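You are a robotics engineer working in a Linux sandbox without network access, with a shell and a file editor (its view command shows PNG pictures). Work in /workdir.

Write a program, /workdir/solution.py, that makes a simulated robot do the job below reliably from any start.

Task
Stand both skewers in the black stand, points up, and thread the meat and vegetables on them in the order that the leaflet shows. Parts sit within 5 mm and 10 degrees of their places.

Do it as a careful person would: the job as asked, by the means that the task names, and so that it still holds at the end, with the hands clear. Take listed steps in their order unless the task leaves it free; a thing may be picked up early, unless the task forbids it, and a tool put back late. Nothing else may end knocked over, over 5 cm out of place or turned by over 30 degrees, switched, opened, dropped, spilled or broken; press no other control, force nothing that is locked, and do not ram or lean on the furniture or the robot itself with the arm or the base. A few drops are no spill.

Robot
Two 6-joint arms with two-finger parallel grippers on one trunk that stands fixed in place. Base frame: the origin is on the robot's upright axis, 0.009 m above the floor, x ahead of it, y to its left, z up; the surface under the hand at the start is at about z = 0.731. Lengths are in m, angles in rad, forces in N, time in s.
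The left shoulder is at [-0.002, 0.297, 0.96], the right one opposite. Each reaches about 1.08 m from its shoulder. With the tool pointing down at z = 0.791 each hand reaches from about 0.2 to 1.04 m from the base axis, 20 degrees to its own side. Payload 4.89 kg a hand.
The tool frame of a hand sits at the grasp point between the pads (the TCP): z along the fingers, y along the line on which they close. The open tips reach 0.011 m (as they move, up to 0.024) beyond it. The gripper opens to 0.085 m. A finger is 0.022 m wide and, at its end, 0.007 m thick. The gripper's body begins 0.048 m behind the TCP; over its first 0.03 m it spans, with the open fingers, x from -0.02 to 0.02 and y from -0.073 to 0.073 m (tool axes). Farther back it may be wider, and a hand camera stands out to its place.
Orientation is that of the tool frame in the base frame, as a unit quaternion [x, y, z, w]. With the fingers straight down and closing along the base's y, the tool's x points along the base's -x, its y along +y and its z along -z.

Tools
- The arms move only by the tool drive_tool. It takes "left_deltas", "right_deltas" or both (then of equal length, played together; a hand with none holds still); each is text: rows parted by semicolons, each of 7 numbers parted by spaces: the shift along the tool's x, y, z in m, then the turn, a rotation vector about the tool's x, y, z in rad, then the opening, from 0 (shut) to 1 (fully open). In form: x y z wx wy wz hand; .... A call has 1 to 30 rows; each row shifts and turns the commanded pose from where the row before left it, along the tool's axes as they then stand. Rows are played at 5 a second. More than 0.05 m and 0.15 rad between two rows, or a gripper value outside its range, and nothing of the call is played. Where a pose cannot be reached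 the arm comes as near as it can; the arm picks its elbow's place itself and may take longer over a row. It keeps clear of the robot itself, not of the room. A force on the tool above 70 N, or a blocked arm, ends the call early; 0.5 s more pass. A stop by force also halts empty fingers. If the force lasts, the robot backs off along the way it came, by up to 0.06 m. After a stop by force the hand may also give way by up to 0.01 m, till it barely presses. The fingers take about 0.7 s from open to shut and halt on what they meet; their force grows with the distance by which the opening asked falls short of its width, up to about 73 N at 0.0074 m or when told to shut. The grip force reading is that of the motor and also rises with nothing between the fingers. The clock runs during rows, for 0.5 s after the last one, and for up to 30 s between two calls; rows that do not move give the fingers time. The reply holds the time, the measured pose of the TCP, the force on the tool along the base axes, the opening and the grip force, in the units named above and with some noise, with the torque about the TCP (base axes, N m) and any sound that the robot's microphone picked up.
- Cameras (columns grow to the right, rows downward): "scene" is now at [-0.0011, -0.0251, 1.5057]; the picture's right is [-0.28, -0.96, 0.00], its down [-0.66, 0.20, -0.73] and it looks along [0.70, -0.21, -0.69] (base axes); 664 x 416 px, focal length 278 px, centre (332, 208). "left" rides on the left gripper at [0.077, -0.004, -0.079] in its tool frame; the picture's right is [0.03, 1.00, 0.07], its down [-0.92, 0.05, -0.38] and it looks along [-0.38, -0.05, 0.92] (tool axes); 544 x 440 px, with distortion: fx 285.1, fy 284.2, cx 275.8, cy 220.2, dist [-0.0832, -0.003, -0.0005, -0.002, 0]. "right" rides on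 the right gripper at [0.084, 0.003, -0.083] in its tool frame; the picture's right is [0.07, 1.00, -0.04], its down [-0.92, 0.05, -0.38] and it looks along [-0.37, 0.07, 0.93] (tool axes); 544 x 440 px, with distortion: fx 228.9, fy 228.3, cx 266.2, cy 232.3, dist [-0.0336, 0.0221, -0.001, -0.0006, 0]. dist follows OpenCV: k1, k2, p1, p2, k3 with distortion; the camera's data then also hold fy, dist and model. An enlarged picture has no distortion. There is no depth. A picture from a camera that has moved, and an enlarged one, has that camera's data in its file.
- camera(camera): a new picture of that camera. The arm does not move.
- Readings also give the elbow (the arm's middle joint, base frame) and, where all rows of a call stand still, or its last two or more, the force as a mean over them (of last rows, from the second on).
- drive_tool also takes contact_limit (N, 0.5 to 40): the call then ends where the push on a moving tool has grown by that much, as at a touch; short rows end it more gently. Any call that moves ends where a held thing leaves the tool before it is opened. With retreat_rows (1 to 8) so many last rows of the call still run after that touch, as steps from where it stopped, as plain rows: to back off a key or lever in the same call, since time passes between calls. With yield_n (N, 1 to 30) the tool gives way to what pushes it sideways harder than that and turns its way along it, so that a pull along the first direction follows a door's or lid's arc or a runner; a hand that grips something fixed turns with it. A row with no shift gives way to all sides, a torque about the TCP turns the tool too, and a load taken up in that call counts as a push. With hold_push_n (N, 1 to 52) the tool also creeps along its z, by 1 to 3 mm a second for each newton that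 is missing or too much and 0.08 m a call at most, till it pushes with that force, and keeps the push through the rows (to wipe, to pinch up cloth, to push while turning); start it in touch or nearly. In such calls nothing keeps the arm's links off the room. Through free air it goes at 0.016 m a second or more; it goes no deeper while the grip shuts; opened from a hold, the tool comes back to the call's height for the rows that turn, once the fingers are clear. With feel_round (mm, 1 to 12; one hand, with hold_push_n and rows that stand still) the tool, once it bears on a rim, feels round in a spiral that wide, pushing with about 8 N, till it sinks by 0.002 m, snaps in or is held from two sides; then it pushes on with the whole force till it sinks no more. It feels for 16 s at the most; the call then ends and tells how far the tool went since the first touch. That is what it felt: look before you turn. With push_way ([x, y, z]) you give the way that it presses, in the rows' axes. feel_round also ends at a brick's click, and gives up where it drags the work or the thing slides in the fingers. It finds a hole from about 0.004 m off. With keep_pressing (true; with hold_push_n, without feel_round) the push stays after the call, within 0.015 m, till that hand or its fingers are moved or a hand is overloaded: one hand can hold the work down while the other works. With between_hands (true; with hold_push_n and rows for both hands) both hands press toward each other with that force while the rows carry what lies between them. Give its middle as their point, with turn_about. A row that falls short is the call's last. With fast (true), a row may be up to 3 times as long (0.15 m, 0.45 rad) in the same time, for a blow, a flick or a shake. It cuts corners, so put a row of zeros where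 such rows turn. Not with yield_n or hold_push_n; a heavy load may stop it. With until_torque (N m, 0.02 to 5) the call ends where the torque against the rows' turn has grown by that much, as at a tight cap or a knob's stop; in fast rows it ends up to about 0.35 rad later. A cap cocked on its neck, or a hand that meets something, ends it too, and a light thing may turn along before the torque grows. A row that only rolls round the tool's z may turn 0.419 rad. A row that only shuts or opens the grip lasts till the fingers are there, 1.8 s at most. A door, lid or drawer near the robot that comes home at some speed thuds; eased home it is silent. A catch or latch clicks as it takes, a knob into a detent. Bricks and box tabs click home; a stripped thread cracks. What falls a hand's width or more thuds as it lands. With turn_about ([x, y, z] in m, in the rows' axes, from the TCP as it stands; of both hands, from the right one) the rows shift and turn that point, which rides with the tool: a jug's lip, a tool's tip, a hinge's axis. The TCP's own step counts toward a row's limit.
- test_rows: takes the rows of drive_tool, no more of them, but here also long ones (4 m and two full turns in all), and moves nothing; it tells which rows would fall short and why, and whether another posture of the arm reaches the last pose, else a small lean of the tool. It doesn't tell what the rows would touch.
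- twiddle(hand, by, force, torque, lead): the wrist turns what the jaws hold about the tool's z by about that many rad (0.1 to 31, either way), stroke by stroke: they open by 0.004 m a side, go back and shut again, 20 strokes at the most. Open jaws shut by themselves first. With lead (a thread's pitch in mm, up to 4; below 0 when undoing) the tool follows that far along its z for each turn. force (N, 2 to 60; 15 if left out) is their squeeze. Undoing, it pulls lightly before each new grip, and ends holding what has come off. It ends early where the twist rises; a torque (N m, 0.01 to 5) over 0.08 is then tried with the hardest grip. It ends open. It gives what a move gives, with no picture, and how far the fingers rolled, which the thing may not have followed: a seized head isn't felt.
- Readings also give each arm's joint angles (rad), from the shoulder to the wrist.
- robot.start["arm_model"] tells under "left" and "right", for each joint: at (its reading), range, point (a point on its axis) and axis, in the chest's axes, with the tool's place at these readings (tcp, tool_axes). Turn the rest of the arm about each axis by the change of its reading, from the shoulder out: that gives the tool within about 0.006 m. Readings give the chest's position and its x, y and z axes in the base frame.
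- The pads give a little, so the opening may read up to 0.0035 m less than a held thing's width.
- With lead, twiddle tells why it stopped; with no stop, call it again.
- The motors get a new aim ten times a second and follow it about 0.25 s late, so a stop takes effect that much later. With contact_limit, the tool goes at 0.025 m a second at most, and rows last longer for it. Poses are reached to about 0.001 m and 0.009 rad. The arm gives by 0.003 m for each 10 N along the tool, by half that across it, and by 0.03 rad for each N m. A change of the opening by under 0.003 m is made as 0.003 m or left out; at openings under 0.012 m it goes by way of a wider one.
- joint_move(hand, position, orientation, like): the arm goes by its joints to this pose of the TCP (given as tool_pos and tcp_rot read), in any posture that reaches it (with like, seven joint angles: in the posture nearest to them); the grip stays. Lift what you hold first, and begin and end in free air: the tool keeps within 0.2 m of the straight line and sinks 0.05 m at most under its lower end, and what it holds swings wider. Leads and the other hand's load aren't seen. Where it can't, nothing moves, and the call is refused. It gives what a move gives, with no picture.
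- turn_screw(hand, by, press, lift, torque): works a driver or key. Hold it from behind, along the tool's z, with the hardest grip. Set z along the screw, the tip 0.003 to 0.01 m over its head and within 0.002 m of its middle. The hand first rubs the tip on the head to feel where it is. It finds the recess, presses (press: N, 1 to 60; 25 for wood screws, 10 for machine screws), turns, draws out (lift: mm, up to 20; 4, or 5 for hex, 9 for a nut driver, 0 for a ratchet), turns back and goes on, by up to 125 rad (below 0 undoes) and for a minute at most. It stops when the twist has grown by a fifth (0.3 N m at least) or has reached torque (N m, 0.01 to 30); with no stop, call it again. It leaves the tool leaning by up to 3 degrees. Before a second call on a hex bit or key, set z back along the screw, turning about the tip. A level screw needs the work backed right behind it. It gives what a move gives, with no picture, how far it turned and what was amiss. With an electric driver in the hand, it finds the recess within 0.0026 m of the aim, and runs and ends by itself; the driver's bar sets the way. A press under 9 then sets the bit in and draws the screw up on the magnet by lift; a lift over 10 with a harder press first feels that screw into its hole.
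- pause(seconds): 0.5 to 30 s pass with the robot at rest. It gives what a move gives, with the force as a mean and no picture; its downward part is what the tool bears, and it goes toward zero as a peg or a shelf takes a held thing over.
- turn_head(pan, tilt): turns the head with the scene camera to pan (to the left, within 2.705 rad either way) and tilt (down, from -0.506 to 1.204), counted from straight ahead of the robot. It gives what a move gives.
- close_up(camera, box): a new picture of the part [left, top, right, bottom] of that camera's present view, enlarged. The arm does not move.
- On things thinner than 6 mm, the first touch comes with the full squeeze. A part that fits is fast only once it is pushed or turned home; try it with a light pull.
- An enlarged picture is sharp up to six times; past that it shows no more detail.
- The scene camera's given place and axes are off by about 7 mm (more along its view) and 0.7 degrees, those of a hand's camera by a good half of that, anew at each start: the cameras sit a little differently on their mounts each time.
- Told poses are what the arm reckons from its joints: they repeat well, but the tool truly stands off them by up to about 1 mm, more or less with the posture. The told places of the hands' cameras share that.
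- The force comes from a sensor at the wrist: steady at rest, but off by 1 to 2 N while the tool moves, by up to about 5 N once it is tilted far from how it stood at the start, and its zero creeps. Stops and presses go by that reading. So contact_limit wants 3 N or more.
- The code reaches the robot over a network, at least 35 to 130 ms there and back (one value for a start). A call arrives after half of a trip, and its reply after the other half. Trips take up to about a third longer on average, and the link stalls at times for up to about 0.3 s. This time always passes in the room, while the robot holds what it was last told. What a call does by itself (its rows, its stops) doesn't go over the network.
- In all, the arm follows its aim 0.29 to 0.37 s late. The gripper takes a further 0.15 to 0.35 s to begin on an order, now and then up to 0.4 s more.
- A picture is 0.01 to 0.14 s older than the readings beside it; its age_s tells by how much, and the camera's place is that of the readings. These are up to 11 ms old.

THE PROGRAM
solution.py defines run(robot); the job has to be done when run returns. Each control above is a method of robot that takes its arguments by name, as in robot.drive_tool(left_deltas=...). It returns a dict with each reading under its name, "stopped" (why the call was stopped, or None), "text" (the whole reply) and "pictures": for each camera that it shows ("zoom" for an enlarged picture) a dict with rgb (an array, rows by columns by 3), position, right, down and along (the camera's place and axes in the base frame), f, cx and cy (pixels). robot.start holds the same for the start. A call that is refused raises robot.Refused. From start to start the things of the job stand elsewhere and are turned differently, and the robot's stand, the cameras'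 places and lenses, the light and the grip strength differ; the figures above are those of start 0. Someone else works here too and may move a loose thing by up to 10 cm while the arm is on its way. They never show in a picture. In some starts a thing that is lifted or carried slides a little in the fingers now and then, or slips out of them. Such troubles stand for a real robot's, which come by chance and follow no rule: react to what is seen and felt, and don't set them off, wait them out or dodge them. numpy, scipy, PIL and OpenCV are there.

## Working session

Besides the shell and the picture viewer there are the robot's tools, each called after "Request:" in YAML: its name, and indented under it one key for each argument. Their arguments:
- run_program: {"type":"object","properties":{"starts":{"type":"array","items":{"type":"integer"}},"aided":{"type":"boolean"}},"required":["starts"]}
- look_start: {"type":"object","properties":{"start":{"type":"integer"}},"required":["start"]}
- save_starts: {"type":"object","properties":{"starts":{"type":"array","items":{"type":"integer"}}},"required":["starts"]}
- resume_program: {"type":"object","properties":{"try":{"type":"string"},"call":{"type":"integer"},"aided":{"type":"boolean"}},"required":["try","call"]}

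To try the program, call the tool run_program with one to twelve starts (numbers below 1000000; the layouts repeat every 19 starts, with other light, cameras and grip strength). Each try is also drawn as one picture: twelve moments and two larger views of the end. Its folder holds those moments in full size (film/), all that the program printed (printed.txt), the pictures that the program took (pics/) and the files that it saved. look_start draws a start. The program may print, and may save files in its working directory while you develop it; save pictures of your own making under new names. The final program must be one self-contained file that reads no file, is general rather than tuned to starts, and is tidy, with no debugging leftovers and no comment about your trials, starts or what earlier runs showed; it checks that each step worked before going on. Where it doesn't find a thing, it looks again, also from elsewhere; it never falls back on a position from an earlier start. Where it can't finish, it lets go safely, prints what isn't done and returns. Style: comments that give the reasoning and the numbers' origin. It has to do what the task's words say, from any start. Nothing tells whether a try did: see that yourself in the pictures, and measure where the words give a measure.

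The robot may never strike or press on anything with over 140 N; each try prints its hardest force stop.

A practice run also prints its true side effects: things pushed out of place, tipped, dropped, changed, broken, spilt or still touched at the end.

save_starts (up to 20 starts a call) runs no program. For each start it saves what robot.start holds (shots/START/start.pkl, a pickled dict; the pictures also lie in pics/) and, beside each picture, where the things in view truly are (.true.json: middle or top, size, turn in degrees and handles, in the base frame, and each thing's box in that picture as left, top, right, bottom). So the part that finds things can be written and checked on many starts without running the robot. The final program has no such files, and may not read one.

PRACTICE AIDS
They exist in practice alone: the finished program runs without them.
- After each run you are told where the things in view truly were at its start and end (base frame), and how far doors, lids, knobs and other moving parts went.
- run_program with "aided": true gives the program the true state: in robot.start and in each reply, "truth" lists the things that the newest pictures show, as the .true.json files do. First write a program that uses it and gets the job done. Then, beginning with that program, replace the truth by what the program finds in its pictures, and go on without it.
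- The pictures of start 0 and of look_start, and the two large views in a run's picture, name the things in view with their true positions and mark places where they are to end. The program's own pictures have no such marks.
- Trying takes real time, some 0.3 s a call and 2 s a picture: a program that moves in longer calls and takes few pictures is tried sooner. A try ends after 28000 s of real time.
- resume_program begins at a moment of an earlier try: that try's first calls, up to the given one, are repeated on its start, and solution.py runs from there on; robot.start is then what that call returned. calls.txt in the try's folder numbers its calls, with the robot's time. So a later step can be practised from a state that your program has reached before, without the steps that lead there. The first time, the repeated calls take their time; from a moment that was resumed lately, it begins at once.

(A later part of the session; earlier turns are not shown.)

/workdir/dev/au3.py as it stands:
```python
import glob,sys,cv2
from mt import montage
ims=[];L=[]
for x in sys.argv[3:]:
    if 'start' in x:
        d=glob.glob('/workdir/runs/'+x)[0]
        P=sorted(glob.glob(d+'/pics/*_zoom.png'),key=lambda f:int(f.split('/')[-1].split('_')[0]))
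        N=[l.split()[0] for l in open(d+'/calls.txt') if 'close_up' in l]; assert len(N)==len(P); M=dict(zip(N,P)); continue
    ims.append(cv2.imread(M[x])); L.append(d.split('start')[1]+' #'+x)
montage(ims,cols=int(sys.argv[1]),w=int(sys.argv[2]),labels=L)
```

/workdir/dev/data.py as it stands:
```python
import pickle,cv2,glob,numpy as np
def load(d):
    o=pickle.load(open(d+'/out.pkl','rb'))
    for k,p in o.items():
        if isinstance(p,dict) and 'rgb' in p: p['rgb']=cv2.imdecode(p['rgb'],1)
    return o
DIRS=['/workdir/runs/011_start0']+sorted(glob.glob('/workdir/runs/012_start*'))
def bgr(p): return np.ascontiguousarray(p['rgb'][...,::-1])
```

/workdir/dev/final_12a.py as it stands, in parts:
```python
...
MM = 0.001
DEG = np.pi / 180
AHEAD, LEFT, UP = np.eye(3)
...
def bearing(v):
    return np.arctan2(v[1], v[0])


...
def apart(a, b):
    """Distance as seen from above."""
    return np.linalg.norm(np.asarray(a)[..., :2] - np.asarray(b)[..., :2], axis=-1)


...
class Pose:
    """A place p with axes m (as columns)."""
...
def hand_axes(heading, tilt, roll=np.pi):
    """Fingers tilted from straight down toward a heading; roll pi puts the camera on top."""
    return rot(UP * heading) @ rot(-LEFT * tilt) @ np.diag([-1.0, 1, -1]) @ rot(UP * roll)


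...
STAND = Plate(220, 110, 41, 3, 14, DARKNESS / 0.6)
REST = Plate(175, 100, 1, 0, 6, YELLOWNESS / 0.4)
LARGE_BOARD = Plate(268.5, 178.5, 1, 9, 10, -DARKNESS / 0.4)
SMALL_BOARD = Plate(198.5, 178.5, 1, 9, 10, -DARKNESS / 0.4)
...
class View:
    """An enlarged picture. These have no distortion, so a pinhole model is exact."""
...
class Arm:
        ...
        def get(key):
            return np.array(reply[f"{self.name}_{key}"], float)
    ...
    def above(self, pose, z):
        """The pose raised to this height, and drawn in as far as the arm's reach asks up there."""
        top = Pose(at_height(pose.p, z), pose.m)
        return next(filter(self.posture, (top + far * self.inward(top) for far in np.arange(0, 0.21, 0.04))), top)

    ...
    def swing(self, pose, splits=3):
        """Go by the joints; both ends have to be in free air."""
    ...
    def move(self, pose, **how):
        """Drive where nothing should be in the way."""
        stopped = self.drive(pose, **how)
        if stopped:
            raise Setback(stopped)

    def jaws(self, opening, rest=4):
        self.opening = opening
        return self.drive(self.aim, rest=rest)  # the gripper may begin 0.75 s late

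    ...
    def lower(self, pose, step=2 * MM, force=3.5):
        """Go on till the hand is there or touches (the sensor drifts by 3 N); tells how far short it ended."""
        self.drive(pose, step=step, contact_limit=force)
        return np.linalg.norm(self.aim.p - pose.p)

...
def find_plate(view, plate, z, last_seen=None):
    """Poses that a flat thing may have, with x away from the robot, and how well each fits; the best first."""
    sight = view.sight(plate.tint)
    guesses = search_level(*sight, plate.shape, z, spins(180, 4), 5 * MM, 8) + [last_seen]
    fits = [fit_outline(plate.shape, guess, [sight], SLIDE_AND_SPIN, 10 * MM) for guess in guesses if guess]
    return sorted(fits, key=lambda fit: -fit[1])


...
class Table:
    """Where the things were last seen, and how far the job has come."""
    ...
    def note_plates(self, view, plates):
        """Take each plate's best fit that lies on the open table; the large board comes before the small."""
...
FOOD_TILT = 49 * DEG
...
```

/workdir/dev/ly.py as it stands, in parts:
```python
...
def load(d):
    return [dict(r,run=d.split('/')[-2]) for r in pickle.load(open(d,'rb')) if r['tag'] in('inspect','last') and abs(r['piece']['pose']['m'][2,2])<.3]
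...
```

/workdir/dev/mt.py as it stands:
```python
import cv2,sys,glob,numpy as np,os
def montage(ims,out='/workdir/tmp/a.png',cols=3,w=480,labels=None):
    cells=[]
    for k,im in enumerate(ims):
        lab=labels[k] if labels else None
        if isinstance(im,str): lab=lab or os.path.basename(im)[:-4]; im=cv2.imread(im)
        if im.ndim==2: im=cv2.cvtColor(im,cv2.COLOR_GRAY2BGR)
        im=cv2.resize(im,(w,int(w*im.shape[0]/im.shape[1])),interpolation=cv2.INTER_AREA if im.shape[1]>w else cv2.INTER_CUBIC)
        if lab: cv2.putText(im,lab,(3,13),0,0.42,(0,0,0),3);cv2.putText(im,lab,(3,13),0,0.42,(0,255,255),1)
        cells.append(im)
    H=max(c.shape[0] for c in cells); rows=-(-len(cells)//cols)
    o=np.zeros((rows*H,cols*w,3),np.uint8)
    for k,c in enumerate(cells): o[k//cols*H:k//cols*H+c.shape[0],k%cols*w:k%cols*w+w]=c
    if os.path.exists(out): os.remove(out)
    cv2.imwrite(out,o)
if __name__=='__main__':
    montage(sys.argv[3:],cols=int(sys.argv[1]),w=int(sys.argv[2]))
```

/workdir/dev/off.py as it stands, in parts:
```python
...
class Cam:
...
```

View /workdir/tmp/a.png

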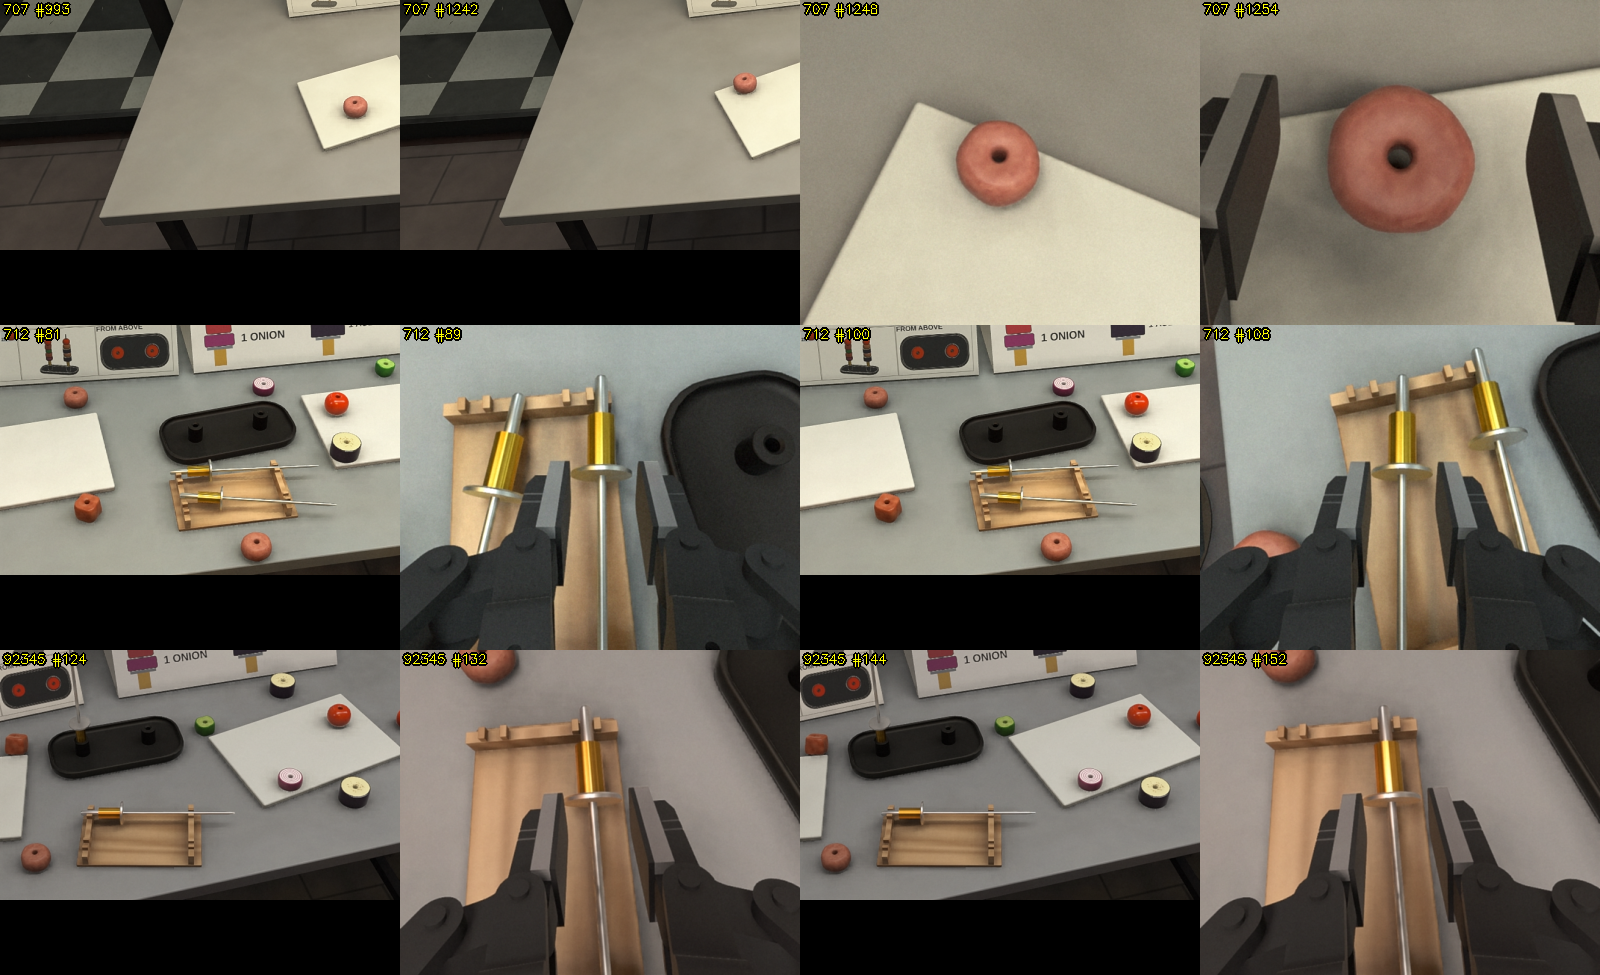

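```bash
cd /workdir; cmp solution.py dev/final_12a.py && echo same
cat > solution.py <<'E'
def run(robot):
    s = robot.start
    print('stopped:', s.get('stopped'))
    print([l for l in s['text'].split('\n') if not l.startswith(('chest', 'head')) and not any(w in l for w in ('joint', 'elbow', 'tcp_rot', 'torque'))])
    r = robot.camera(camera='scene')
    print([(t['name'], t['centre'], t['yaw']) for t in r.get('truth', []) if any(w in t['name'] for w in ('meat board', 'kofte', 'steel'))])
E
```

```text
same
```

Request:
resume_program:
  try: "050_start712"
  call: 93
  aided: true

```text
start 712: the program ran to its end; ended at 149 s after 1 calls; force stops 0; side effects: none; picture: runs/051_start712/film.png
truly, at the start (base frame, m): 
truly, at the end (base frame, m): 
stopped: stopped in row 5 (right hand): the held thing left the tool; the commanded pose is now the measured one
['time_s: 149.2', 'left_tool_pos: [0.4002, 0.5494, 1.0998]', 'left_contact_force: [-0.5, 0.0, -0.6]', 'left_gripper_width: 0.0853', 'left_grip_force: 0.1', 'right_tool_pos: [0.7316, -0.2305, 0.8117]', 'right_contact_force: [0.6, 2.0, 0.6]', 'right_gripper_width: 0.0', 'right_grip_force: 39.1', 'stopped in row 5 (right hand): the held thing left the tool; the commanded pose is now the measured one']
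[]
```

Request:
resume_program:
  try: "050_start92345"
  call: 137
  aided: true

```text
start 92345: the program ran to its end; ended at 223 s after 1 calls; force stops 0; side effects: none; picture: runs/052_start92345/film.png
truly, at the start (base frame, m): skewer stand middle [0.894, -0.078, 0.75], turned -85.0 degrees; steel skewer middle [0.655, -0.106, 0.759], turned 174.0 degrees; steel skewer middle [0.713, -0.118, 0.759], turned 174.0 degrees; red onion round middle [0.753, -0.331, 0.75], turned 161.0 degrees; lamb cube middle [0.919, 0.082, 0.75], turned -19.0 degrees; green pepper chunk middle [0.916, -0.232, 0.742], turned 17.0 degrees; lamb cube middle [0.833, 0.235, 0.756], turned 179.0 degrees; small tomato middle [0.862, -0.574, 0.748], turned 75.0 degrees; aubergine round middle [0.998, -0.392, 0.745], turned 154.0 degrees; kofte ball middle [0.676, 0.062, 0.744], turned 158.0 degrees; aubergine round middle [0.712, -0.42, 0.745], turned -101.0 degrees; kofte ball middle [0.93, 0.297, 0.744], turned -80.0 degrees; small tomato middle [0.881, -0.456, 0.758], turned -32.0 degrees; meat board middle [0.82, 0.173, 0.737], turned -95.0 degrees; skewer rest middle [0.689, -0.088, 0.747], turned -101.0 degrees; vegetable board middle [0.838, -0.385, 0.737], turned -74.0 degrees
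truly, at the end (base frame, m): skewer stand middle [0.894, -0.078, 0.75], turned -85.0 degrees; steel skewer middle [0.89, -0.023, 0.854], turned 74.0 degrees; steel skewer middle [0.713, -0.118, 0.759], turned -11.0 degrees; red onion round middle [0.753, -0.331, 0.75], turned 161.0 degrees; lamb cube middle [0.919, 0.082, 0.75], turned -19.0 degrees; green pepper chunk middle [0.916, -0.232, 0.742], turned 17.0 degrees; lamb cube middle [0.833, 0.235, 0.756], turned 179.0 degrees; small tomato middle [0.862, -0.574, 0.748], turned 75.0 degrees; aubergine round middle [0.998, -0.392, 0.745], turned 154.0 degrees; kofte ball middle [0.676, 0.062, 0.744], turned 158.0 degrees; aubergine round middle [0.712, -0.42, 0.745], turned -101.0 degrees; kofte ball middle [0.93, 0.297, 0.744], turned -80.0 degrees; small tomato middle [0.881, -0.456, 0.758], turned -32.0 degrees; skewer rest middle [0.689, -0.088, 0.747], turned -101.0 degrees; meat board middle [0.82, 0.173, 0.737], turned -95.0 degrees; vegetable board middle [0.838, -0.385, 0.737], turned -74.0 degrees
stopped: stopped in row 6 (right hand): the held thing left the tool; the commanded pose is now the measured one
['time_s: 222.7', 'left_tool_pos: [0.4002, 0.55, 1.1002]', 'left_contact_force: [0.5, -0.4, 0.2]', 'left_gripper_width: 0.0852', 'left_grip_force: 0.0', 'right_tool_pos: [0.716, -0.0999, 0.9285]', 'right_contact_force: [0.8, -0.2, -1.0]', 'right_gripper_width: 0.0', 'right_grip_force: 62.3', 'stopped in row 6 (right hand): the held thing left the tool; the commanded pose is now the measured one']
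[('steel skewer', [0.89, -0.023, 0.854], 74.0), ('steel skewer', [0.713, -0.118, 0.759], -11.0), ('kofte ball', [0.676, 0.062, 0.744], 158.0), ('kofte ball', [0.93, 0.297, 0.744], -80.0), ('meat board', [0.82, 0.173, 0.737], -95.0)]
```

Request:
resume_program:
  try: "049_start707"
  call: 1008
  aided: true

```text
start 707: the program ran to its end; ended at 1486 s after 1 calls; force stops 0; side effects: none; picture: runs/053_start707/film.png
truly, at the start (base frame, m): skewer stand middle [0.855, -0.288, 0.754], turned -103.0 degrees; steel skewer middle [0.648, -0.26, 0.763], turned 170.0 degrees; steel skewer middle [0.695, -0.294, 0.763], turned 159.0 degrees; red onion round middle [0.662, -0.607, 0.744], turned -80.0 degrees; lamb cube middle [0.91, -0.082, 0.76], turned -3.0 degrees; green pepper chunk middle [0.888, -0.679, 0.756], turned -94.0 degrees; lamb cube middle [0.825, -0.08, 0.76], turned 134.0 degrees; small tomato middle [0.837, -0.52, 0.762], turned 141.0 degrees; aubergine round middle [0.92, -0.576, 0.759], turned -17.0 degrees; kofte ball middle [0.78, -0.019, 0.758], turned 29.0 degrees; aubergine round middle [0.732, -0.526, 0.749], turned -8.0 degrees; kofte ball middle [0.961, 0.026, 0.748], turned 89.0 degrees; small tomato middle [0.622, -0.541, 0.752], turned -8.0 degrees; meat board middle [0.814, -0.035, 0.741], turned -77.0 degrees; skewer rest middle [0.679, -0.258, 0.751], turned -116.0 degrees
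truly, at the end (base frame, m): skewer stand middle [0.855, -0.288, 0.754], turned -103.0 degrees; steel skewer middle [0.842, -0.342, 0.858], turned 58.0 degrees; steel skewer middle [0.868, -0.235, 0.858], turned 65.0 degrees; lamb cube middle [0.867, -0.234, 0.857], turned -12.0 degrees; lamb cube middle [0.825, -0.081, 0.76], turned 133.0 degrees; kofte ball middle [0.78, -0.019, 0.758], turned 29.0 degrees; kofte ball middle [0.961, 0.027, 0.748], turned 88.0 degrees; small tomato middle [0.622, -0.541, 0.752], turned -8.0 degrees; meat board middle [0.814, -0.035, 0.741], turned -77.0 degrees; skewer rest middle [0.679, -0.258, 0.751], turned -116.0 degrees; kebab leaflet middle [1.194, -0.116, 0.869], turned -90.0 degrees
stopped: None
['time_s: 1485.4', 'left_tool_pos: [0.3999, 0.55, 1.1]', 'left_contact_force: [1.8, 0.2, 1.1]', 'left_mean force: [1.98, 0.41, 0.95]', 'left_gripper_width: 0.0852', 'left_grip_force: 0.1', 'right_tool_pos: [0.7691, -0.0193, 0.7722]', 'right_contact_force: [-1.2, -2.4, 1.2]', 'right_mean force: [-1.31, -2.55, 1.18]', 'right_gripper_width: 0.0411', 'right_grip_force: 0.0']
[('steel skewer', [0.842, -0.342, 0.858], 58.0), ('steel skewer', [0.868, -0.235, 0.858], 65.0), ('kofte ball', [0.78, -0.019, 0.758], 29.0), ('kofte ball', [0.961, 0.027, 0.748], 88.0), ('meat board', [0.814, -0.035, 0.741], -77.0)]
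```

```bash
cd /workdir; cp solution.py dev/probe.py; cp dev/final_12a.py solution.py
```

```text
(no output)
```

```bash
cd /workdir/dev; ls ../runs/049_start707/film; sed -n '1003,1012p;1234,1242p' ../runs/049_start707/calls.txt | tr '\n' ';'; cat > au4.py <<'E'
from off import *
import json
def pics(d):
    P=sorted(glob.glob(d+'/pics/*_zoom.png'),key=lambda f:int(f.split('/')[-1].split('_')[0]))
    N=[int(l.split()[0]) for l in open(d+'/calls.txt') if 'close_up' in l]; return dict(zip(N,P))
def view(f):
    j=json.load(open(f[:-3]+'json')); j['rgb']=cv2.imread(f)[...,::-1]; return View(Cam('scene'),j)
if __name__=='__main__':
    M=pics('/workdir/runs/049_start707')
    for n in (628,992,1241,1363):
        v=view(M[n]); print(n,[(p.p.round(3)*1000,round(bearing(p.m[:,0])/DEG,1),round(f,2)) for p,f in find_plate(v,SMALL_BOARD,.736)[:1]])
E
python au4.py; python au3.py 2 800 049_start707 992 1241
```

```text
00_0s.png
01_47s.png
02_97s.png
03_219s.png
04_342s.png
05_530s.png
06_728s.png
07_904s.png
08_1116s.png
09_1530s.png
10_1879s.png
11_2264s.png
1003 1473.8 s joint_move;1004 1476.1 s drive_tool;1005 1476.2 s close_up;1006 1477.1 s drive_tool;1007 1480.6 s drive_tool;1008 1482.1 s drive_tool;1009 1483.2 s pause;1010 1484.3 s pause;1011 1485.6 s drive_tool;1012 1486.9 s drive_tool;1234 1748.1 s pause;1235 1749.3 s pause;1236 1750.6 s drive_tool;1237 1752.5 s drive_tool;1238 1754.3 s drive_tool;1239 1758.2 s drive_tool;1240 1761.1 s joint_move;1241 1761.2 s close_up;1242 1761.3 s close_up;628 [(array([814., -10., 736.]), np.float64(13.3), np.float64(0.8))]
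992 [(array([814., -10., 736.]), np.float64(13.4), np.float64(0.85))]
1241 [(array([791., -45., 736.]), np.float64(17.8), np.float64(0.82))]
1363 [(array([791., -45., 736.]), np.float64(17.9), np.float64(0.85))]
```

View /workdir/tmp/a.png

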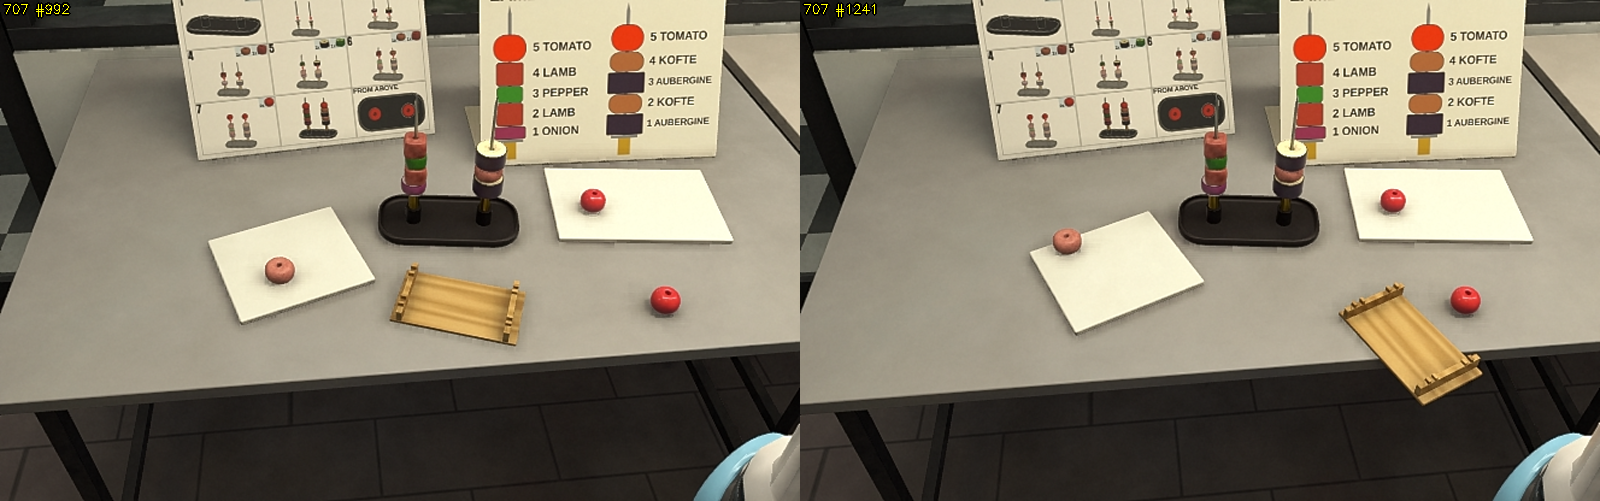

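```bash
cd /workdir/dev; python - <<'E'
import cv2
from mt import montage
from au4 import *
d='/workdir/runs/049_start707'
F=[cv2.imread(d+'/film/'+f) for f in ('08_1116s.png','09_1530s.png','10_1879s.png')]; print(F[0].shape)
h,w=F[0].shape[:2]
F=[cv2.resize(f[int(h*.2):int(h*.75),int(w*.25):int(w*.8)],None,fx=2.2,fy=2.2,interpolation=cv2.INTER_CUBIC) for f in F]
M=pics(d)
montage(F+[cv2.imread(M[n]) for n in (999,1002,1005)],cols=3,w=560,labels=['1116','1530','1879','#999','#1002','#1005'])
for n in (992,1241):
    v=view(M[n]); print(n,[(p.p.round(3)*1000,round(bearing(p.m[:,0])/DEG,1),round(f,2)) for p,f in find_plate(v,REST,.736)[:1]])
E
```

```text
(400, 640, 3)
992 [(array([ 680., -235.,  736.]), np.float64(-26.3), np.float64(0.72))]
1241 [(array([ 576., -414.,  736.]), np.float64(-72.8), np.float64(0.62))]
```

View /workdir/tmp/a.png

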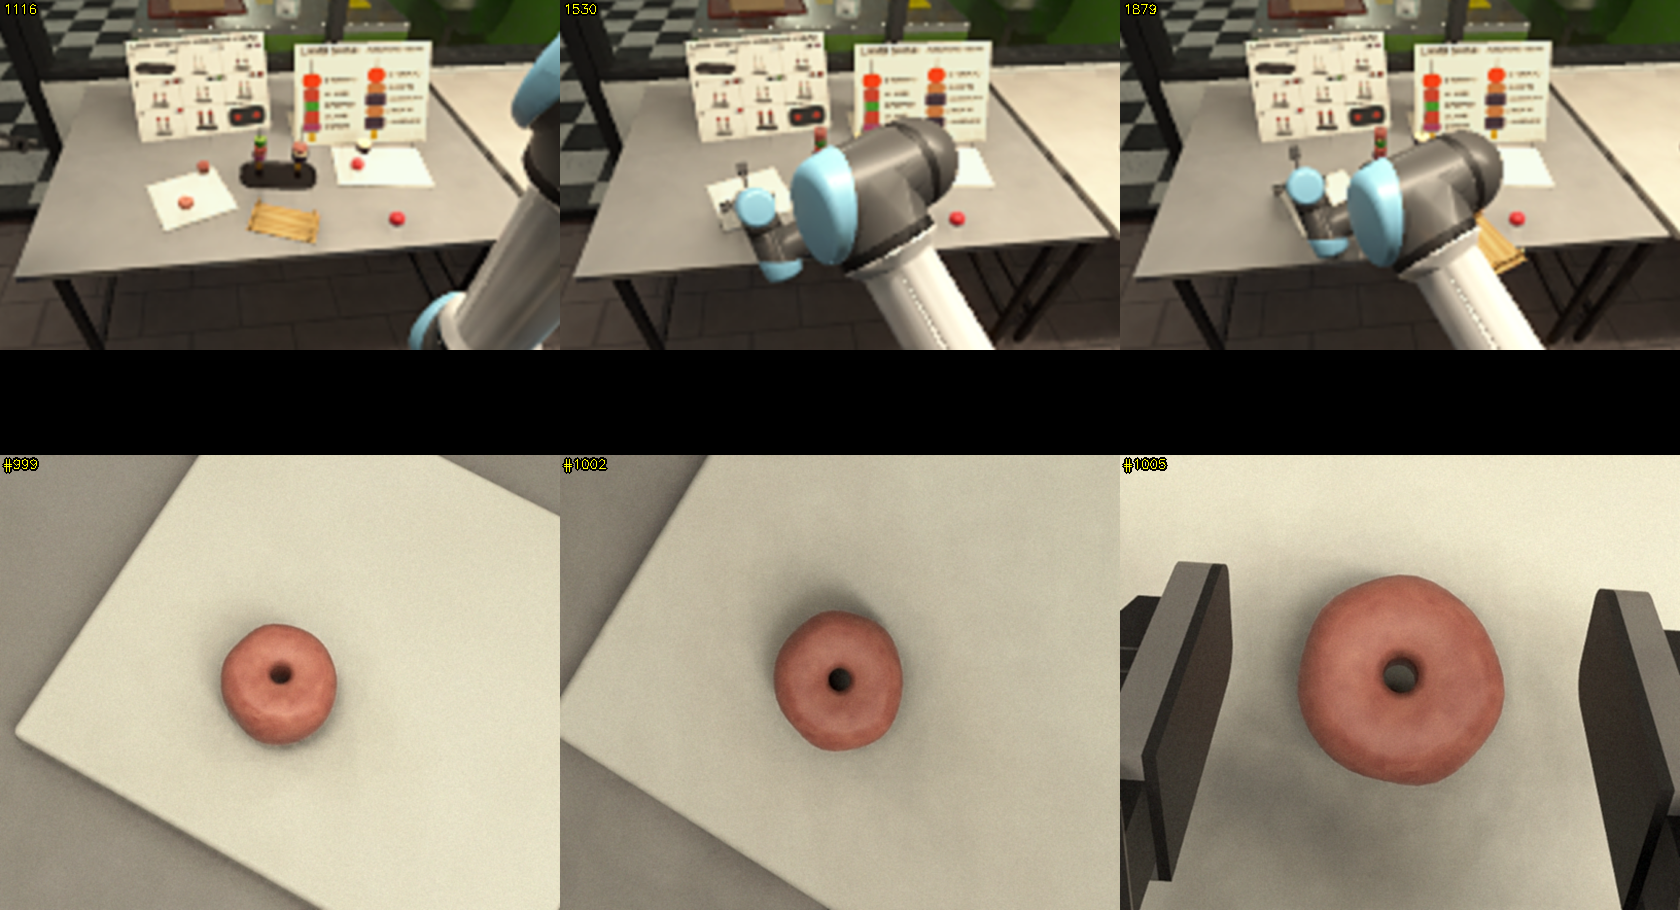

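```bash
cd /workdir/dev; awk '$1>=1005 && $1<=1241 {printf "%s", substr($4,1,1)}' ../runs/049_start707/calls.txt | sed 's/dd/ /g'; echo; cat > au5.py <<'E'
from au4 import *
import re
from multiprocessing import Pool
def f(d):
    try: M=pics(d)
    except Exception: return d,[]
    s=''.join('c' if 'close_up' in l else '.' for l in open(d+'/calls.txt'))
    S=[m.start()+1 for m in re.finditer('cccc',s)]; O=[]
    if len(S)<3: return d,O
    def at(n):
        v=view(M[n]); t=Table(); t.z=.736; t.note_plates(v,(STAND,REST,LARGE_BOARD,SMALL_BOARD)); return t.plates
    def diff(a,b): return [(nm,((b[p].p-a[p].p)[:2]*1000).round().tolist()) for nm,p in zip(('stand','rest','large','small'),(STAND,REST,LARGE_BOARD,SMALL_BOARD)) if p in a and p in b and apart(a[p].p,b[p].p)>.008]
    if diff(at(S[0]),at(S[-1])):
        A=[at(n) for n in S]
        O=[(n,diff(a,b)) for n,a,b in zip(S[1:],A,A[1:]) if diff(a,b)]
    return d,O
if __name__=='__main__':
    D=sorted(sum((glob.glob('/workdir/runs/%s_*'%x) for x in ('035','036','039','045','047','048','049','050')),[])); print(len(D))
    with Pool(2) as p:
        for d,O in p.imap(f,D):
            if O: print(d[14:],str(O)[:400],flush=True)
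E
OMP_NUM_THREADS=1 timeout 570 python au5.py
```

```text
c dpp pp ppp ppppp ppppp ppppp ppppp ppppp ppppp ppppp pp pp pp pp pp pp pp pp pp pp pp pp pp pp pp pp pp ppp pp pp pp pp pp pp pp pp pp pp pp pp pp pp pp pp pp pp pp ppp pp ppp pp  jc
96
035_start303 [(364, [('large', [-128.0, -561.0]), ('small', [89.0, 606.0])]), (548, [('large', [129.0, 561.0]), ('small', [-108.0, -544.0])])]
035_start304 [(336, [('large', [45.0, -53.0])]), (591, [('large', [2.0, 8.0])])]
036_start313 [(95, [('large', [163.0, -374.0])]), (218, [('large', [-169.0, 247.0])]), (282, [('large', [169.0, -247.0])]), (526, [('large', [-164.0, 374.0])]), (651, [('large', [164.0, -374.0])]), (711, [('large', [-163.0, 383.0])]), (808, [('large', [163.0, -383.0])])]
036_start320 [(637, [('large', [-145.0, -246.0])]), (704, [('large', [145.0, 246.0])]), (781, [('large', [-146.0, -246.0])])]
039_start303 [(363, [('large', [-128.0, -561.0]), ('small', [89.0, 606.0])]), (626, [('large', [129.0, 561.0]), ('small', [-108.0, -544.0])])]
045_start505 [(819, [('small', [-16.0, 74.0])])]
045_start512 [(86, [('large', [-135.0, -573.0]), ('small', [93.0, 629.0])])]
047_start607 [(424, [('small', [-18.0, 59.0])])]
047_start608 [(105, [('large', [142.0, 495.0]), ('small', [-137.0, -495.0])]), (133, [('small', [-11.0, -62.0])]), (247, [('small', [11.0, 62.0])]), (761, [('small', [-10.0, -62.0])])]
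047_start609 [(1209, [('small', [1.0, -74.0])])]
048_start612 [(348, [('large', [24.0, -534.0]), ('small', [-32.0, 618.0])]), (433, [('large', [-24.0, 534.0]), ('small', [32.0, -618.0])]), (960, [('small', [-8.0, 12.0])]), (1282, [('large', [24.0, -534.0]), ('small', [-24.0, 607.0])]), (1424, [('large', [-23.0, 535.0]), ('small', [24.0, -607.0])]), (1618, [('small', [15.0, 73.0])])]
049_start707 [(1241, [('rest', [-104.0, -179.0]), ('small', [-23.0, -36.0])])]
050_start514567 [(366, [('large', [-0.0, -8.0])]), (1015, [('large', [62.0, 574.0]), ('small', [-17.0, -589.0])]), (1135, [('large', [-62.0, -574.0]), ('small', [278.0, 431.0])]), (1253, [('large', [62.0, 574.0]), ('small', [-278.0, -431.0])])]
050_start92345 [(332, [('stand', [-1.0, 9.0])]), (641, [('stand', [1.0, -9.0])]), (1266, [('stand', [-1.0, 9.0])])]
```

```bash
cd /workdir/dev; awk '$1>=1532 && $1<=1665' ../runs/048_start612/log.txt | cut -c1-130 | head -60; python - <<'E'
import pickle,numpy as np
T=pickle.load(open('/workdir/runs/048_start612/trace.pkl','rb'))
print(T[-3].keys())
for r in T:
    if 1532<r['t']<1790 and (r.get('stopped') or np.abs(np.array(r.get('right_contact_force',[0]))).max()>5 or r.get('right_grip_force',0)>3): print(r['t'],r['call'],r.get('stopped'),r['right_contact_force'],r['right_grip_force'])
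E
```

```text
1532.9 last look right 0.262 5 0.806 [ 0.109 -0.334  0.   ] 
1541.0   feel (0 0) 
1541.0   pinch 1.3 1.6 0 
1545.6   feel (0.1 0.1) 
1545.6   pinch 1.18 1.6 0.1 
1550.6   feel (0 0.1) 
1550.6   pinch 1.06 1.6 0.05 
1558.5   feel (0.6 1.2 0.6 0.9 0.8) 
1558.5   pinch 0.94 1.1 0.82 
1566.5   feel (0.6 0.2 0.5 0.9 0.9) 
1566.5   pinch 0.94 1.1 0.62 
1574.6   feel (1.2 0.4 0.1 0.4 0.1) 
1574.6   pinch 0.94 1.1 0.44 
1582.7   feel (0.5 0.3 0.7 0.5 0.4) 
1582.7   pinch 0.94 1.1 0.48 
1589.7   feel (0.3 0.2 0 0.1) 
1589.7   pinch 0.94 1.35 0.15 
1594.5   feel (0.1 0) 
1594.5   pinch 0.82 1.1 0.05 
1599.3   feel (0.1 0.1) 
1599.3   pinch 0.7 1.1 0.1 
1604.1   feel (0 0.1) 
1604.1   pinch 0.58 0.301 0.05 
1608.9   feel (0 0) 
1608.9   pinch 0.46 0.301 0 
1613.7   feel (0 0.1) 
1613.7   pinch 0.34 0.301 0.05 
1618.5   feel (0.1 0) 
1618.5   pinch 0.22 0.301 0.05 
1623.4   feel (0 0) 
1623.4   pinch 0.1 0.301 0 
1628.0   feel (0.1 0.1) 
1628.0   pinch -0.02 0.301 0.1 
1632.6   feel (0.1 0) 
1632.6   pinch -0.14 0.301 0.05 
1637.4   feel (0.1 0.1) 
1637.4   pinch -0.26 0.301 0.1 
1642.3   feel (0.1 0) 
1642.3   pinch -0.38 0.301 0.05 
1646.9   feel (0.1 0.1) 
1646.9   pinch -0.5 -0.999 0.1 
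1651.5   feel (0 0) 
1651.5   pinch -0.62 -0.999 0 
1656.1   feel (0.1 0) 
1656.1   pinch -0.74 -0.999 0.05 
1660.7   feel (0.1 0.1) 
1660.7   pinch -0.86 -0.999 0.1 
dict_keys(['call', 't', 'args', 'stopped', '4.33 times; it has an f, cx and cy of its own'])
```

```bash
cd /workdir/dev; cat > au6.py <<'E'
import pickle,glob,numpy as np
from multiprocessing import Pool
def f(d):
    T=pickle.load(open(d,'rb')); O=[]; last=None
    for i,r in enumerate(T):
        if r['call']=='close_up' or not r.get('truth') or 'right_tool_pos' not in r: last=None; continue
        if last and len(last['truth'])==len(r['truth']):
            still=all(np.abs(np.subtract(r[a+'_tool_pos'],last[a+'_tool_pos'])).max()<.002 for a in('left','right'))
            for a,b in zip(last['truth'],r['truth']):
                dv=np.subtract(b['centre'],a['centre'])
                near=min(np.linalg.norm(np.subtract(last[h+'_tool_pos'],a['centre'])) for h in ('left','right'))
                if a['name']==b['name'] and np.linalg.norm(dv)>.006 and (still or near>.08): O.append((round(r['t']),r['call'][:5],a['name'][:10],(dv*1000).round().tolist(),'still' if still else 'moving',round(near,2)))
        last=r
    return d,O
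if __name__=='__main__':
    T=pickle.load(open('/workdir/runs/048_start612/trace.pkl','rb'))
    for r in T:
        if 1580<r['t']<1600: print(r['t'],r['call'],r['right_contact_force'],r['right_torque'],r['right_gripper_width'],r['right_grip_force'],r['right_tool_pos'],[k for k in r if not k.startswith(('left','right','chest','head','time','call','args','stopped','t'))])
    D=sorted(sum((glob.glob('/workdir/runs/%s_*/trace.pkl'%x) for x in ('028','033','034','035','036','039','045')),[])); print(len(D))
    with Pool(2) as p:
        for d,O in p.imap(f,D):
            if O: print(d[14:26],str(O).replace('np.float64','')[:420],flush=True)
E
python au6.py
```

```text
1580.5 pause [0.4, 1.8, 0.8] [-0.21, 0.07, -0.2] 0.0408 0.7 [0.7705, -0.0194, 0.7714] []
1581.6 pause [0.5, 1.5, 0.9] [-0.18, 0.1, -0.16] 0.0408 0.5 [0.7705, -0.0194, 0.7714] []
1582.7 pause [0.4, 1.6, 0.9] [-0.2, 0.08, -0.19] 0.0408 0.4 [0.7705, -0.0194, 0.7714] []
1584.0 drive_tool [0.4, 2.3, 0.4] [-0.24, 0.03, -0.22] 0.048 0.0 [0.7705, -0.0194, 0.7714] []
1585.3 drive_tool [0.5, 1.3, 0.5] [-0.16, 0.06, -0.13] 0.0413 0.2 [0.7705, -0.0194, 0.7714] []
1586.4 pause [0.3, 1.7, 0.7] [-0.19, 0.06, -0.17] 0.0413 0.3 [0.7705, -0.0194, 0.7714] []
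1587.5 pause [0.6, 1.6, 0.7] [-0.18, 0.09, -0.15] 0.0413 0.2 [0.7705, -0.0194, 0.7714] []
1588.6 pause [0.9, 1.3, 1.0] [-0.17, 0.15, -0.14] 0.0408 0.0 [0.7705, -0.0195, 0.7713] []
1589.7 pause [0.7, 1.4, 0.6] [-0.17, 0.11, -0.14] 0.0408 0.1 [0.7705, -0.0194, 0.7714] []
1591.0 drive_tool [0.8, 1.4, 0.7] [-0.17, 0.12, -0.15] 0.048 0.0 [0.7705, -0.0194, 0.7713] []
1592.3 drive_tool [1.0, 1.5, 0.7] [-0.19, 0.13, -0.15] 0.0408 0.0 [0.7705, -0.0194, 0.7714] []
1593.4 pause [0.7, 1.4, 0.8] [-0.16, 0.11, -0.15] 0.0408 0.1 [0.7705, -0.0194, 0.7713] []
1594.5 pause [0.8, 1.5, 1.0] [-0.19, 0.15, -0.15] 0.0408 0.0 [0.7705, -0.0194, 0.7713] []
1595.8 drive_tool [0.6, 1.6, 0.7] [-0.18, 0.1, -0.16] 0.048 0.1 [0.7705, -0.0194, 0.7714] []
1597.1 drive_tool [0.8, 1.6, 0.7] [-0.19, 0.13, -0.16] 0.0408 0.0 [0.7705, -0.0194, 0.7714] []
1598.2 pause [0.7, 1.4, 1.0] [-0.17, 0.15, -0.14] 0.0408 0.1 [0.7705, -0.0194, 0.7713] []
1599.3 pause [1.0, 1.6, 0.7] [-0.2, 0.14, -0.16] 0.0408 0.1 [0.7705, -0.0194, 0.7713] []
56
028_start203 [(1099, 'drive', 'small toma', [-172.0, -196.0, -488.0], 'still', (0.03)), (1102, 'drive', 'small toma', [-93.0, -78.0, -3.0], 'moving', (1.86))]
034_start201 [(1019, 'drive', 'green pepp', [1.0, 1.0, -10.0], 'still', (0.02))]
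036_start106 [(710, 'drive', 'green pepp', [-1.0, -1.0, -7.0], 'still', (0.01))]
036_start302 [(2078, 'drive', 'kofte ball', [6.0, 1.0, 0.0], 'still', (0.04)), (2078, 'drive', 'small toma', [316.0, 66.0, -173.0], 'still', (0.02))]
036_start315 [(813, 'drive', 'green pepp', [1.0, -1.0, -6.0], 'still', (0.02))]
039_start106 [(860, 'drive', 'green pepp', [1.0, -1.0, -7.0], 'still', (0.02))]
039_start402 [(1444, 'drive', 'kofte ball', [-411.0, -114.0, -687.0], 'still', (0.32))]
```

```bash
cd /workdir/dev; python - <<'E'
import pickle,numpy as np
for run,t0,t1 in (('028_start203',1085,1101),('036_start302',2064,2080)):
    T=pickle.load(open('/workdir/runs/%s/trace.pkl'%run,'rb'))
    for r in T:
        if t0<r['t']<t1 and 'right_tool_pos' in r:
            h=min(('left','right'),key=lambda h:r[h+'_tool_pos'][2]); tm=[t for t in r.get('truth',[]) if 'tomato' in t['name']]
            tm=min(tm,key=lambda t:np.linalg.norm(np.subtract(t['centre'],r[h+'_tool_pos']))) if tm else None
            g=r['args'].get(h+'_deltas','').split(' ')[-1]
            print(r['t'],r['call'][:5],'asked',round(float(g)*85,2) if g else '',r[h+'_contact_force'],r[h+'_gripper_width'],r[h+'_grip_force'],r[h+'_tool_pos'],tm and tm['centre'],(r['stopped'] or '')[:60])
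    print()
E
cat pf.py; cat pn.py
```

```text
1085.4 pause asked  [2.3, 0.1, -2.3] 0.0355 1.8 [0.678, -0.2823, 0.761] [0.688, -0.28, 0.752] 
1086.5 pause asked  [2.2, 0.2, -2.4] 0.0355 1.5 [0.678, -0.2823, 0.761] [0.688, -0.28, 0.752] 
1088.3 drive asked 35.65 [1.7, 0.4, -3.6] 0.0352 1.4 [0.6778, -0.2825, 0.8007] [0.687, -0.28, 0.784] 
1090.4 drive asked 35.65 [1.5, 0.5, -2.9] 0.0355 1.0 [0.678, -0.2834, 1.0749] [0.687, -0.281, 1.055] 
1097.7 joint asked  [1.0, 0.6, -4.9] 0.0352 1.6 [0.7158, -0.1886, 1.0754] [0.724, -0.19, 1.045] 
1098.6 drive asked 35.65 [1.0, 0.8, -4.0] 0.0352 0.0 [0.7157, -0.1886, 1.0757] [0.975, -0.281, 0.752] 
1100.4 joint asked  [0.7, 0.4, -3.1] 0.0352 0.0 [0.8568, -0.1386, 1.0763] [0.975, -0.281, 0.752] 

2064.6 drive asked 34.87 [-1.0, -1.9, -0.4] 0.0348 1.6 [0.8861, -0.2557, 1.0132] [0.9, -0.252, 1.004] 
2066.2 drive asked 34.87 [-0.2, -2.2, 0.0] 0.0348 1.7 [0.8861, -0.2568, 0.9997] [0.9, -0.253, 0.991] 
2068.8 drive asked 34.87 [0.1, -2.4, -0.2] 0.0348 1.1 [0.8865, -0.2567, 0.9835] [0.9, -0.253, 0.974] 
2071.3 drive asked 34.87 [-0.3, -1.9, 0.0] 0.0348 1.0 [0.8862, -0.2561, 0.9671] [0.902, -0.251, 0.958] stopped in row 10 (right hand): the held thing left the tool
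2073.6 drive asked 34.87 [1.2, -2.3, -0.5] 0.0348 0.6 [0.8868, -0.2567, 0.9375] [0.903, -0.252, 0.928] 
2075.9 drive asked 34.87 [0.1, -2.8, 1.4] 0.0348 1.3 [0.8868, -0.2563, 0.9309] [0.904, -0.251, 0.922] 
2078.2 drive asked 50.2 [-0.3, -2.3, -0.6] 0.0507 0.2 [0.8861, -0.2561, 0.9296] [0.884, -0.144, 0.913] 
2079.4 drive asked 50.2 [-0.1, -1.9, -0.4] 0.0507 0.0 [0.8751, -0.2599, 0.9396] [0.884, -0.144, 0.913] 

import glob,sys
for d in sorted(sum((glob.glob('../runs/'+x+'/log.txt') for x in sys.argv[1:]),[])):
    print('\n'+d[8:11],d[17:20],end=' '); n=0
    for l in open(d):
        w=l.split()
        if len(w)<3: continue
        if w[1]=='ready': print(l.split('(')[1].split(')')[0].split()[0],end=': ')
        if w[1]=='inspect': k=w[2][:3]
        if w[1]=='pinched': print(k,w[4],end=''); n=1
        if w[1]=='in' and n: print('>'+l.split('|')[0].split()[-1],end=' '); n=0
import pickle,glob,re,numpy as np
def pinches(pat):
    out=[]
    for d in sorted(glob.glob('/workdir/runs/'+pat)):
        try: L=open(d+'/log.txt').read().split('\n')
        except Exception: continue
        S=None;cur=None;rows=[];feel=None
        for l in L:
            w=l.split()
            if len(w)<3: continue
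            if w[1]=='ready': S=dict(zip(('right','left'),map(float,re.search(r'\(([\d. ]+)\)',l).group(1).split())))
            if w[1]=='inspect': kind=w[2]
            if w[1]=='last': cur=dict(run=d.split('/')[-1],t=float(w[0]),kind=kind,arm=w[3],S=S[w[3]],rows=[],end=None); out.append(cur)
            if w[1]=='feel': feel=[float(x) for x in re.findall(r'[\d.]+',l)[1:]]
            if cur and not cur['end']:
                if w[1]=='pinch': cur['rows'].append([*map(float,w[2:5]),len(feel),feel[0],float(w[0])]); cur.setdefault('feels',[]).append(feel)
                if 'pinched' in w[1:4]: cur['end']='ok'
                if 'left the tool' in l: cur['end']='spike'
    for c in out: c['rows']=np.array(c['rows'])
    return [c for c in out if len(c['rows'])]
```

```bash
cd /workdir/dev; for d in ../runs/0[345]*_start*; do n=${d##*start}; if [ $((n%19)) = 4 ] && [ -f $d/log.txt ]; then echo $d $(grep -c "closed on nothing" $d/log.txt) $(grep -A400 "inspect kofte" $d/log.txt | grep "last look right 0.\|last look right" | awk '$6>0 && $6<10 {print $1,$6}'); fi; done; python - <<'E'
import pickle
T=pickle.load(open('/workdir/runs/048_start612/trace.pkl','rb'))
r=[r for r in T if 1587<r['t']<1588][0]; print(r['right_tool_pos'],r['right_tcp_rot'])
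E
cat > exp12.py <<'E'

import pickle
def run(robot):
    np.set_printoptions(precision=1, suppress=True)
    arm = Arm(robot, 'right'); left = Arm(robot, 'left')
    left.swing(Pose(np.array([0.4, 0.55, 1.1]), hand_axes(0, 0, 0)))
    arm.swing(Pose(np.array([0.32, -0.8, 1.1]), hand_axes(0, 0, 0)))
    T0 = robot.camera(camera='scene')['truth']
    def moved(T):
        return [(a['name'][:10], (np.subtract(b['centre'], a['centre']) * 1000).round().tolist(), b['yaw'] - a['yaw']) for a, b in zip(T0, T) if np.linalg.norm(np.subtract(b['centre'], a['centre'])) > .005]
    pose = Pose(np.array([0.7705, -0.0194, 0.7714]), hand_axes(5 * DEG, FOOD_TILT))
    arm.swing(arm.above(pose, 1.07)); arm.opening = .054; arm.move(pose + .04 * UP); arm.lower(pose, 3 * MM)
    opening = 41.1 * MM; out = []; touch = 0
    for i in range(70):
        arm.jaws(opening, rest=0); F = []
        for j in range(5):
            r = robot.pause(seconds=.5); F.append(r['right_grip_force']); out.append((i, opening, r['time_s'], r['right_gripper_width'], F[-1], r['right_contact_force'], r['truth'], r['text']))
            if moved(r['truth']): break
        touch += np.mean(F) > .15
        if moved(r['truth']):
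            print('EVENT', i, 'touches', touch, opening / MM, [(o[3], o[4]) for o in out[-8:]], moved(robot.pause(seconds=2)['truth'])); break
        if np.mean(F) < .4: opening -= .12 * MM
        arm.jaws(47.8 * MM, rest=0)
    else: print('none; touches', touch, opening / MM, [t for t in r['truth'] if 'kofte' in t['name']][0])
    pickle.dump(out, open('out.pkl', 'wb'))
    arm.jaws(.054); arm.move(pose + .1 * UP)
E
cat main.py exp12.py > ../solution.py
```

```text
../runs/035_start308 0 511.4 5 937.3 5
../runs/039_start403 0 642.4 5 1164.2 5
../runs/041_start422 0
../runs/048_start612 1 661.4 5 1532.9 5 1823.1 5
[0.7705, -0.0194, 0.7714] [0.909, 0.041, 0.414, -0.018]
```

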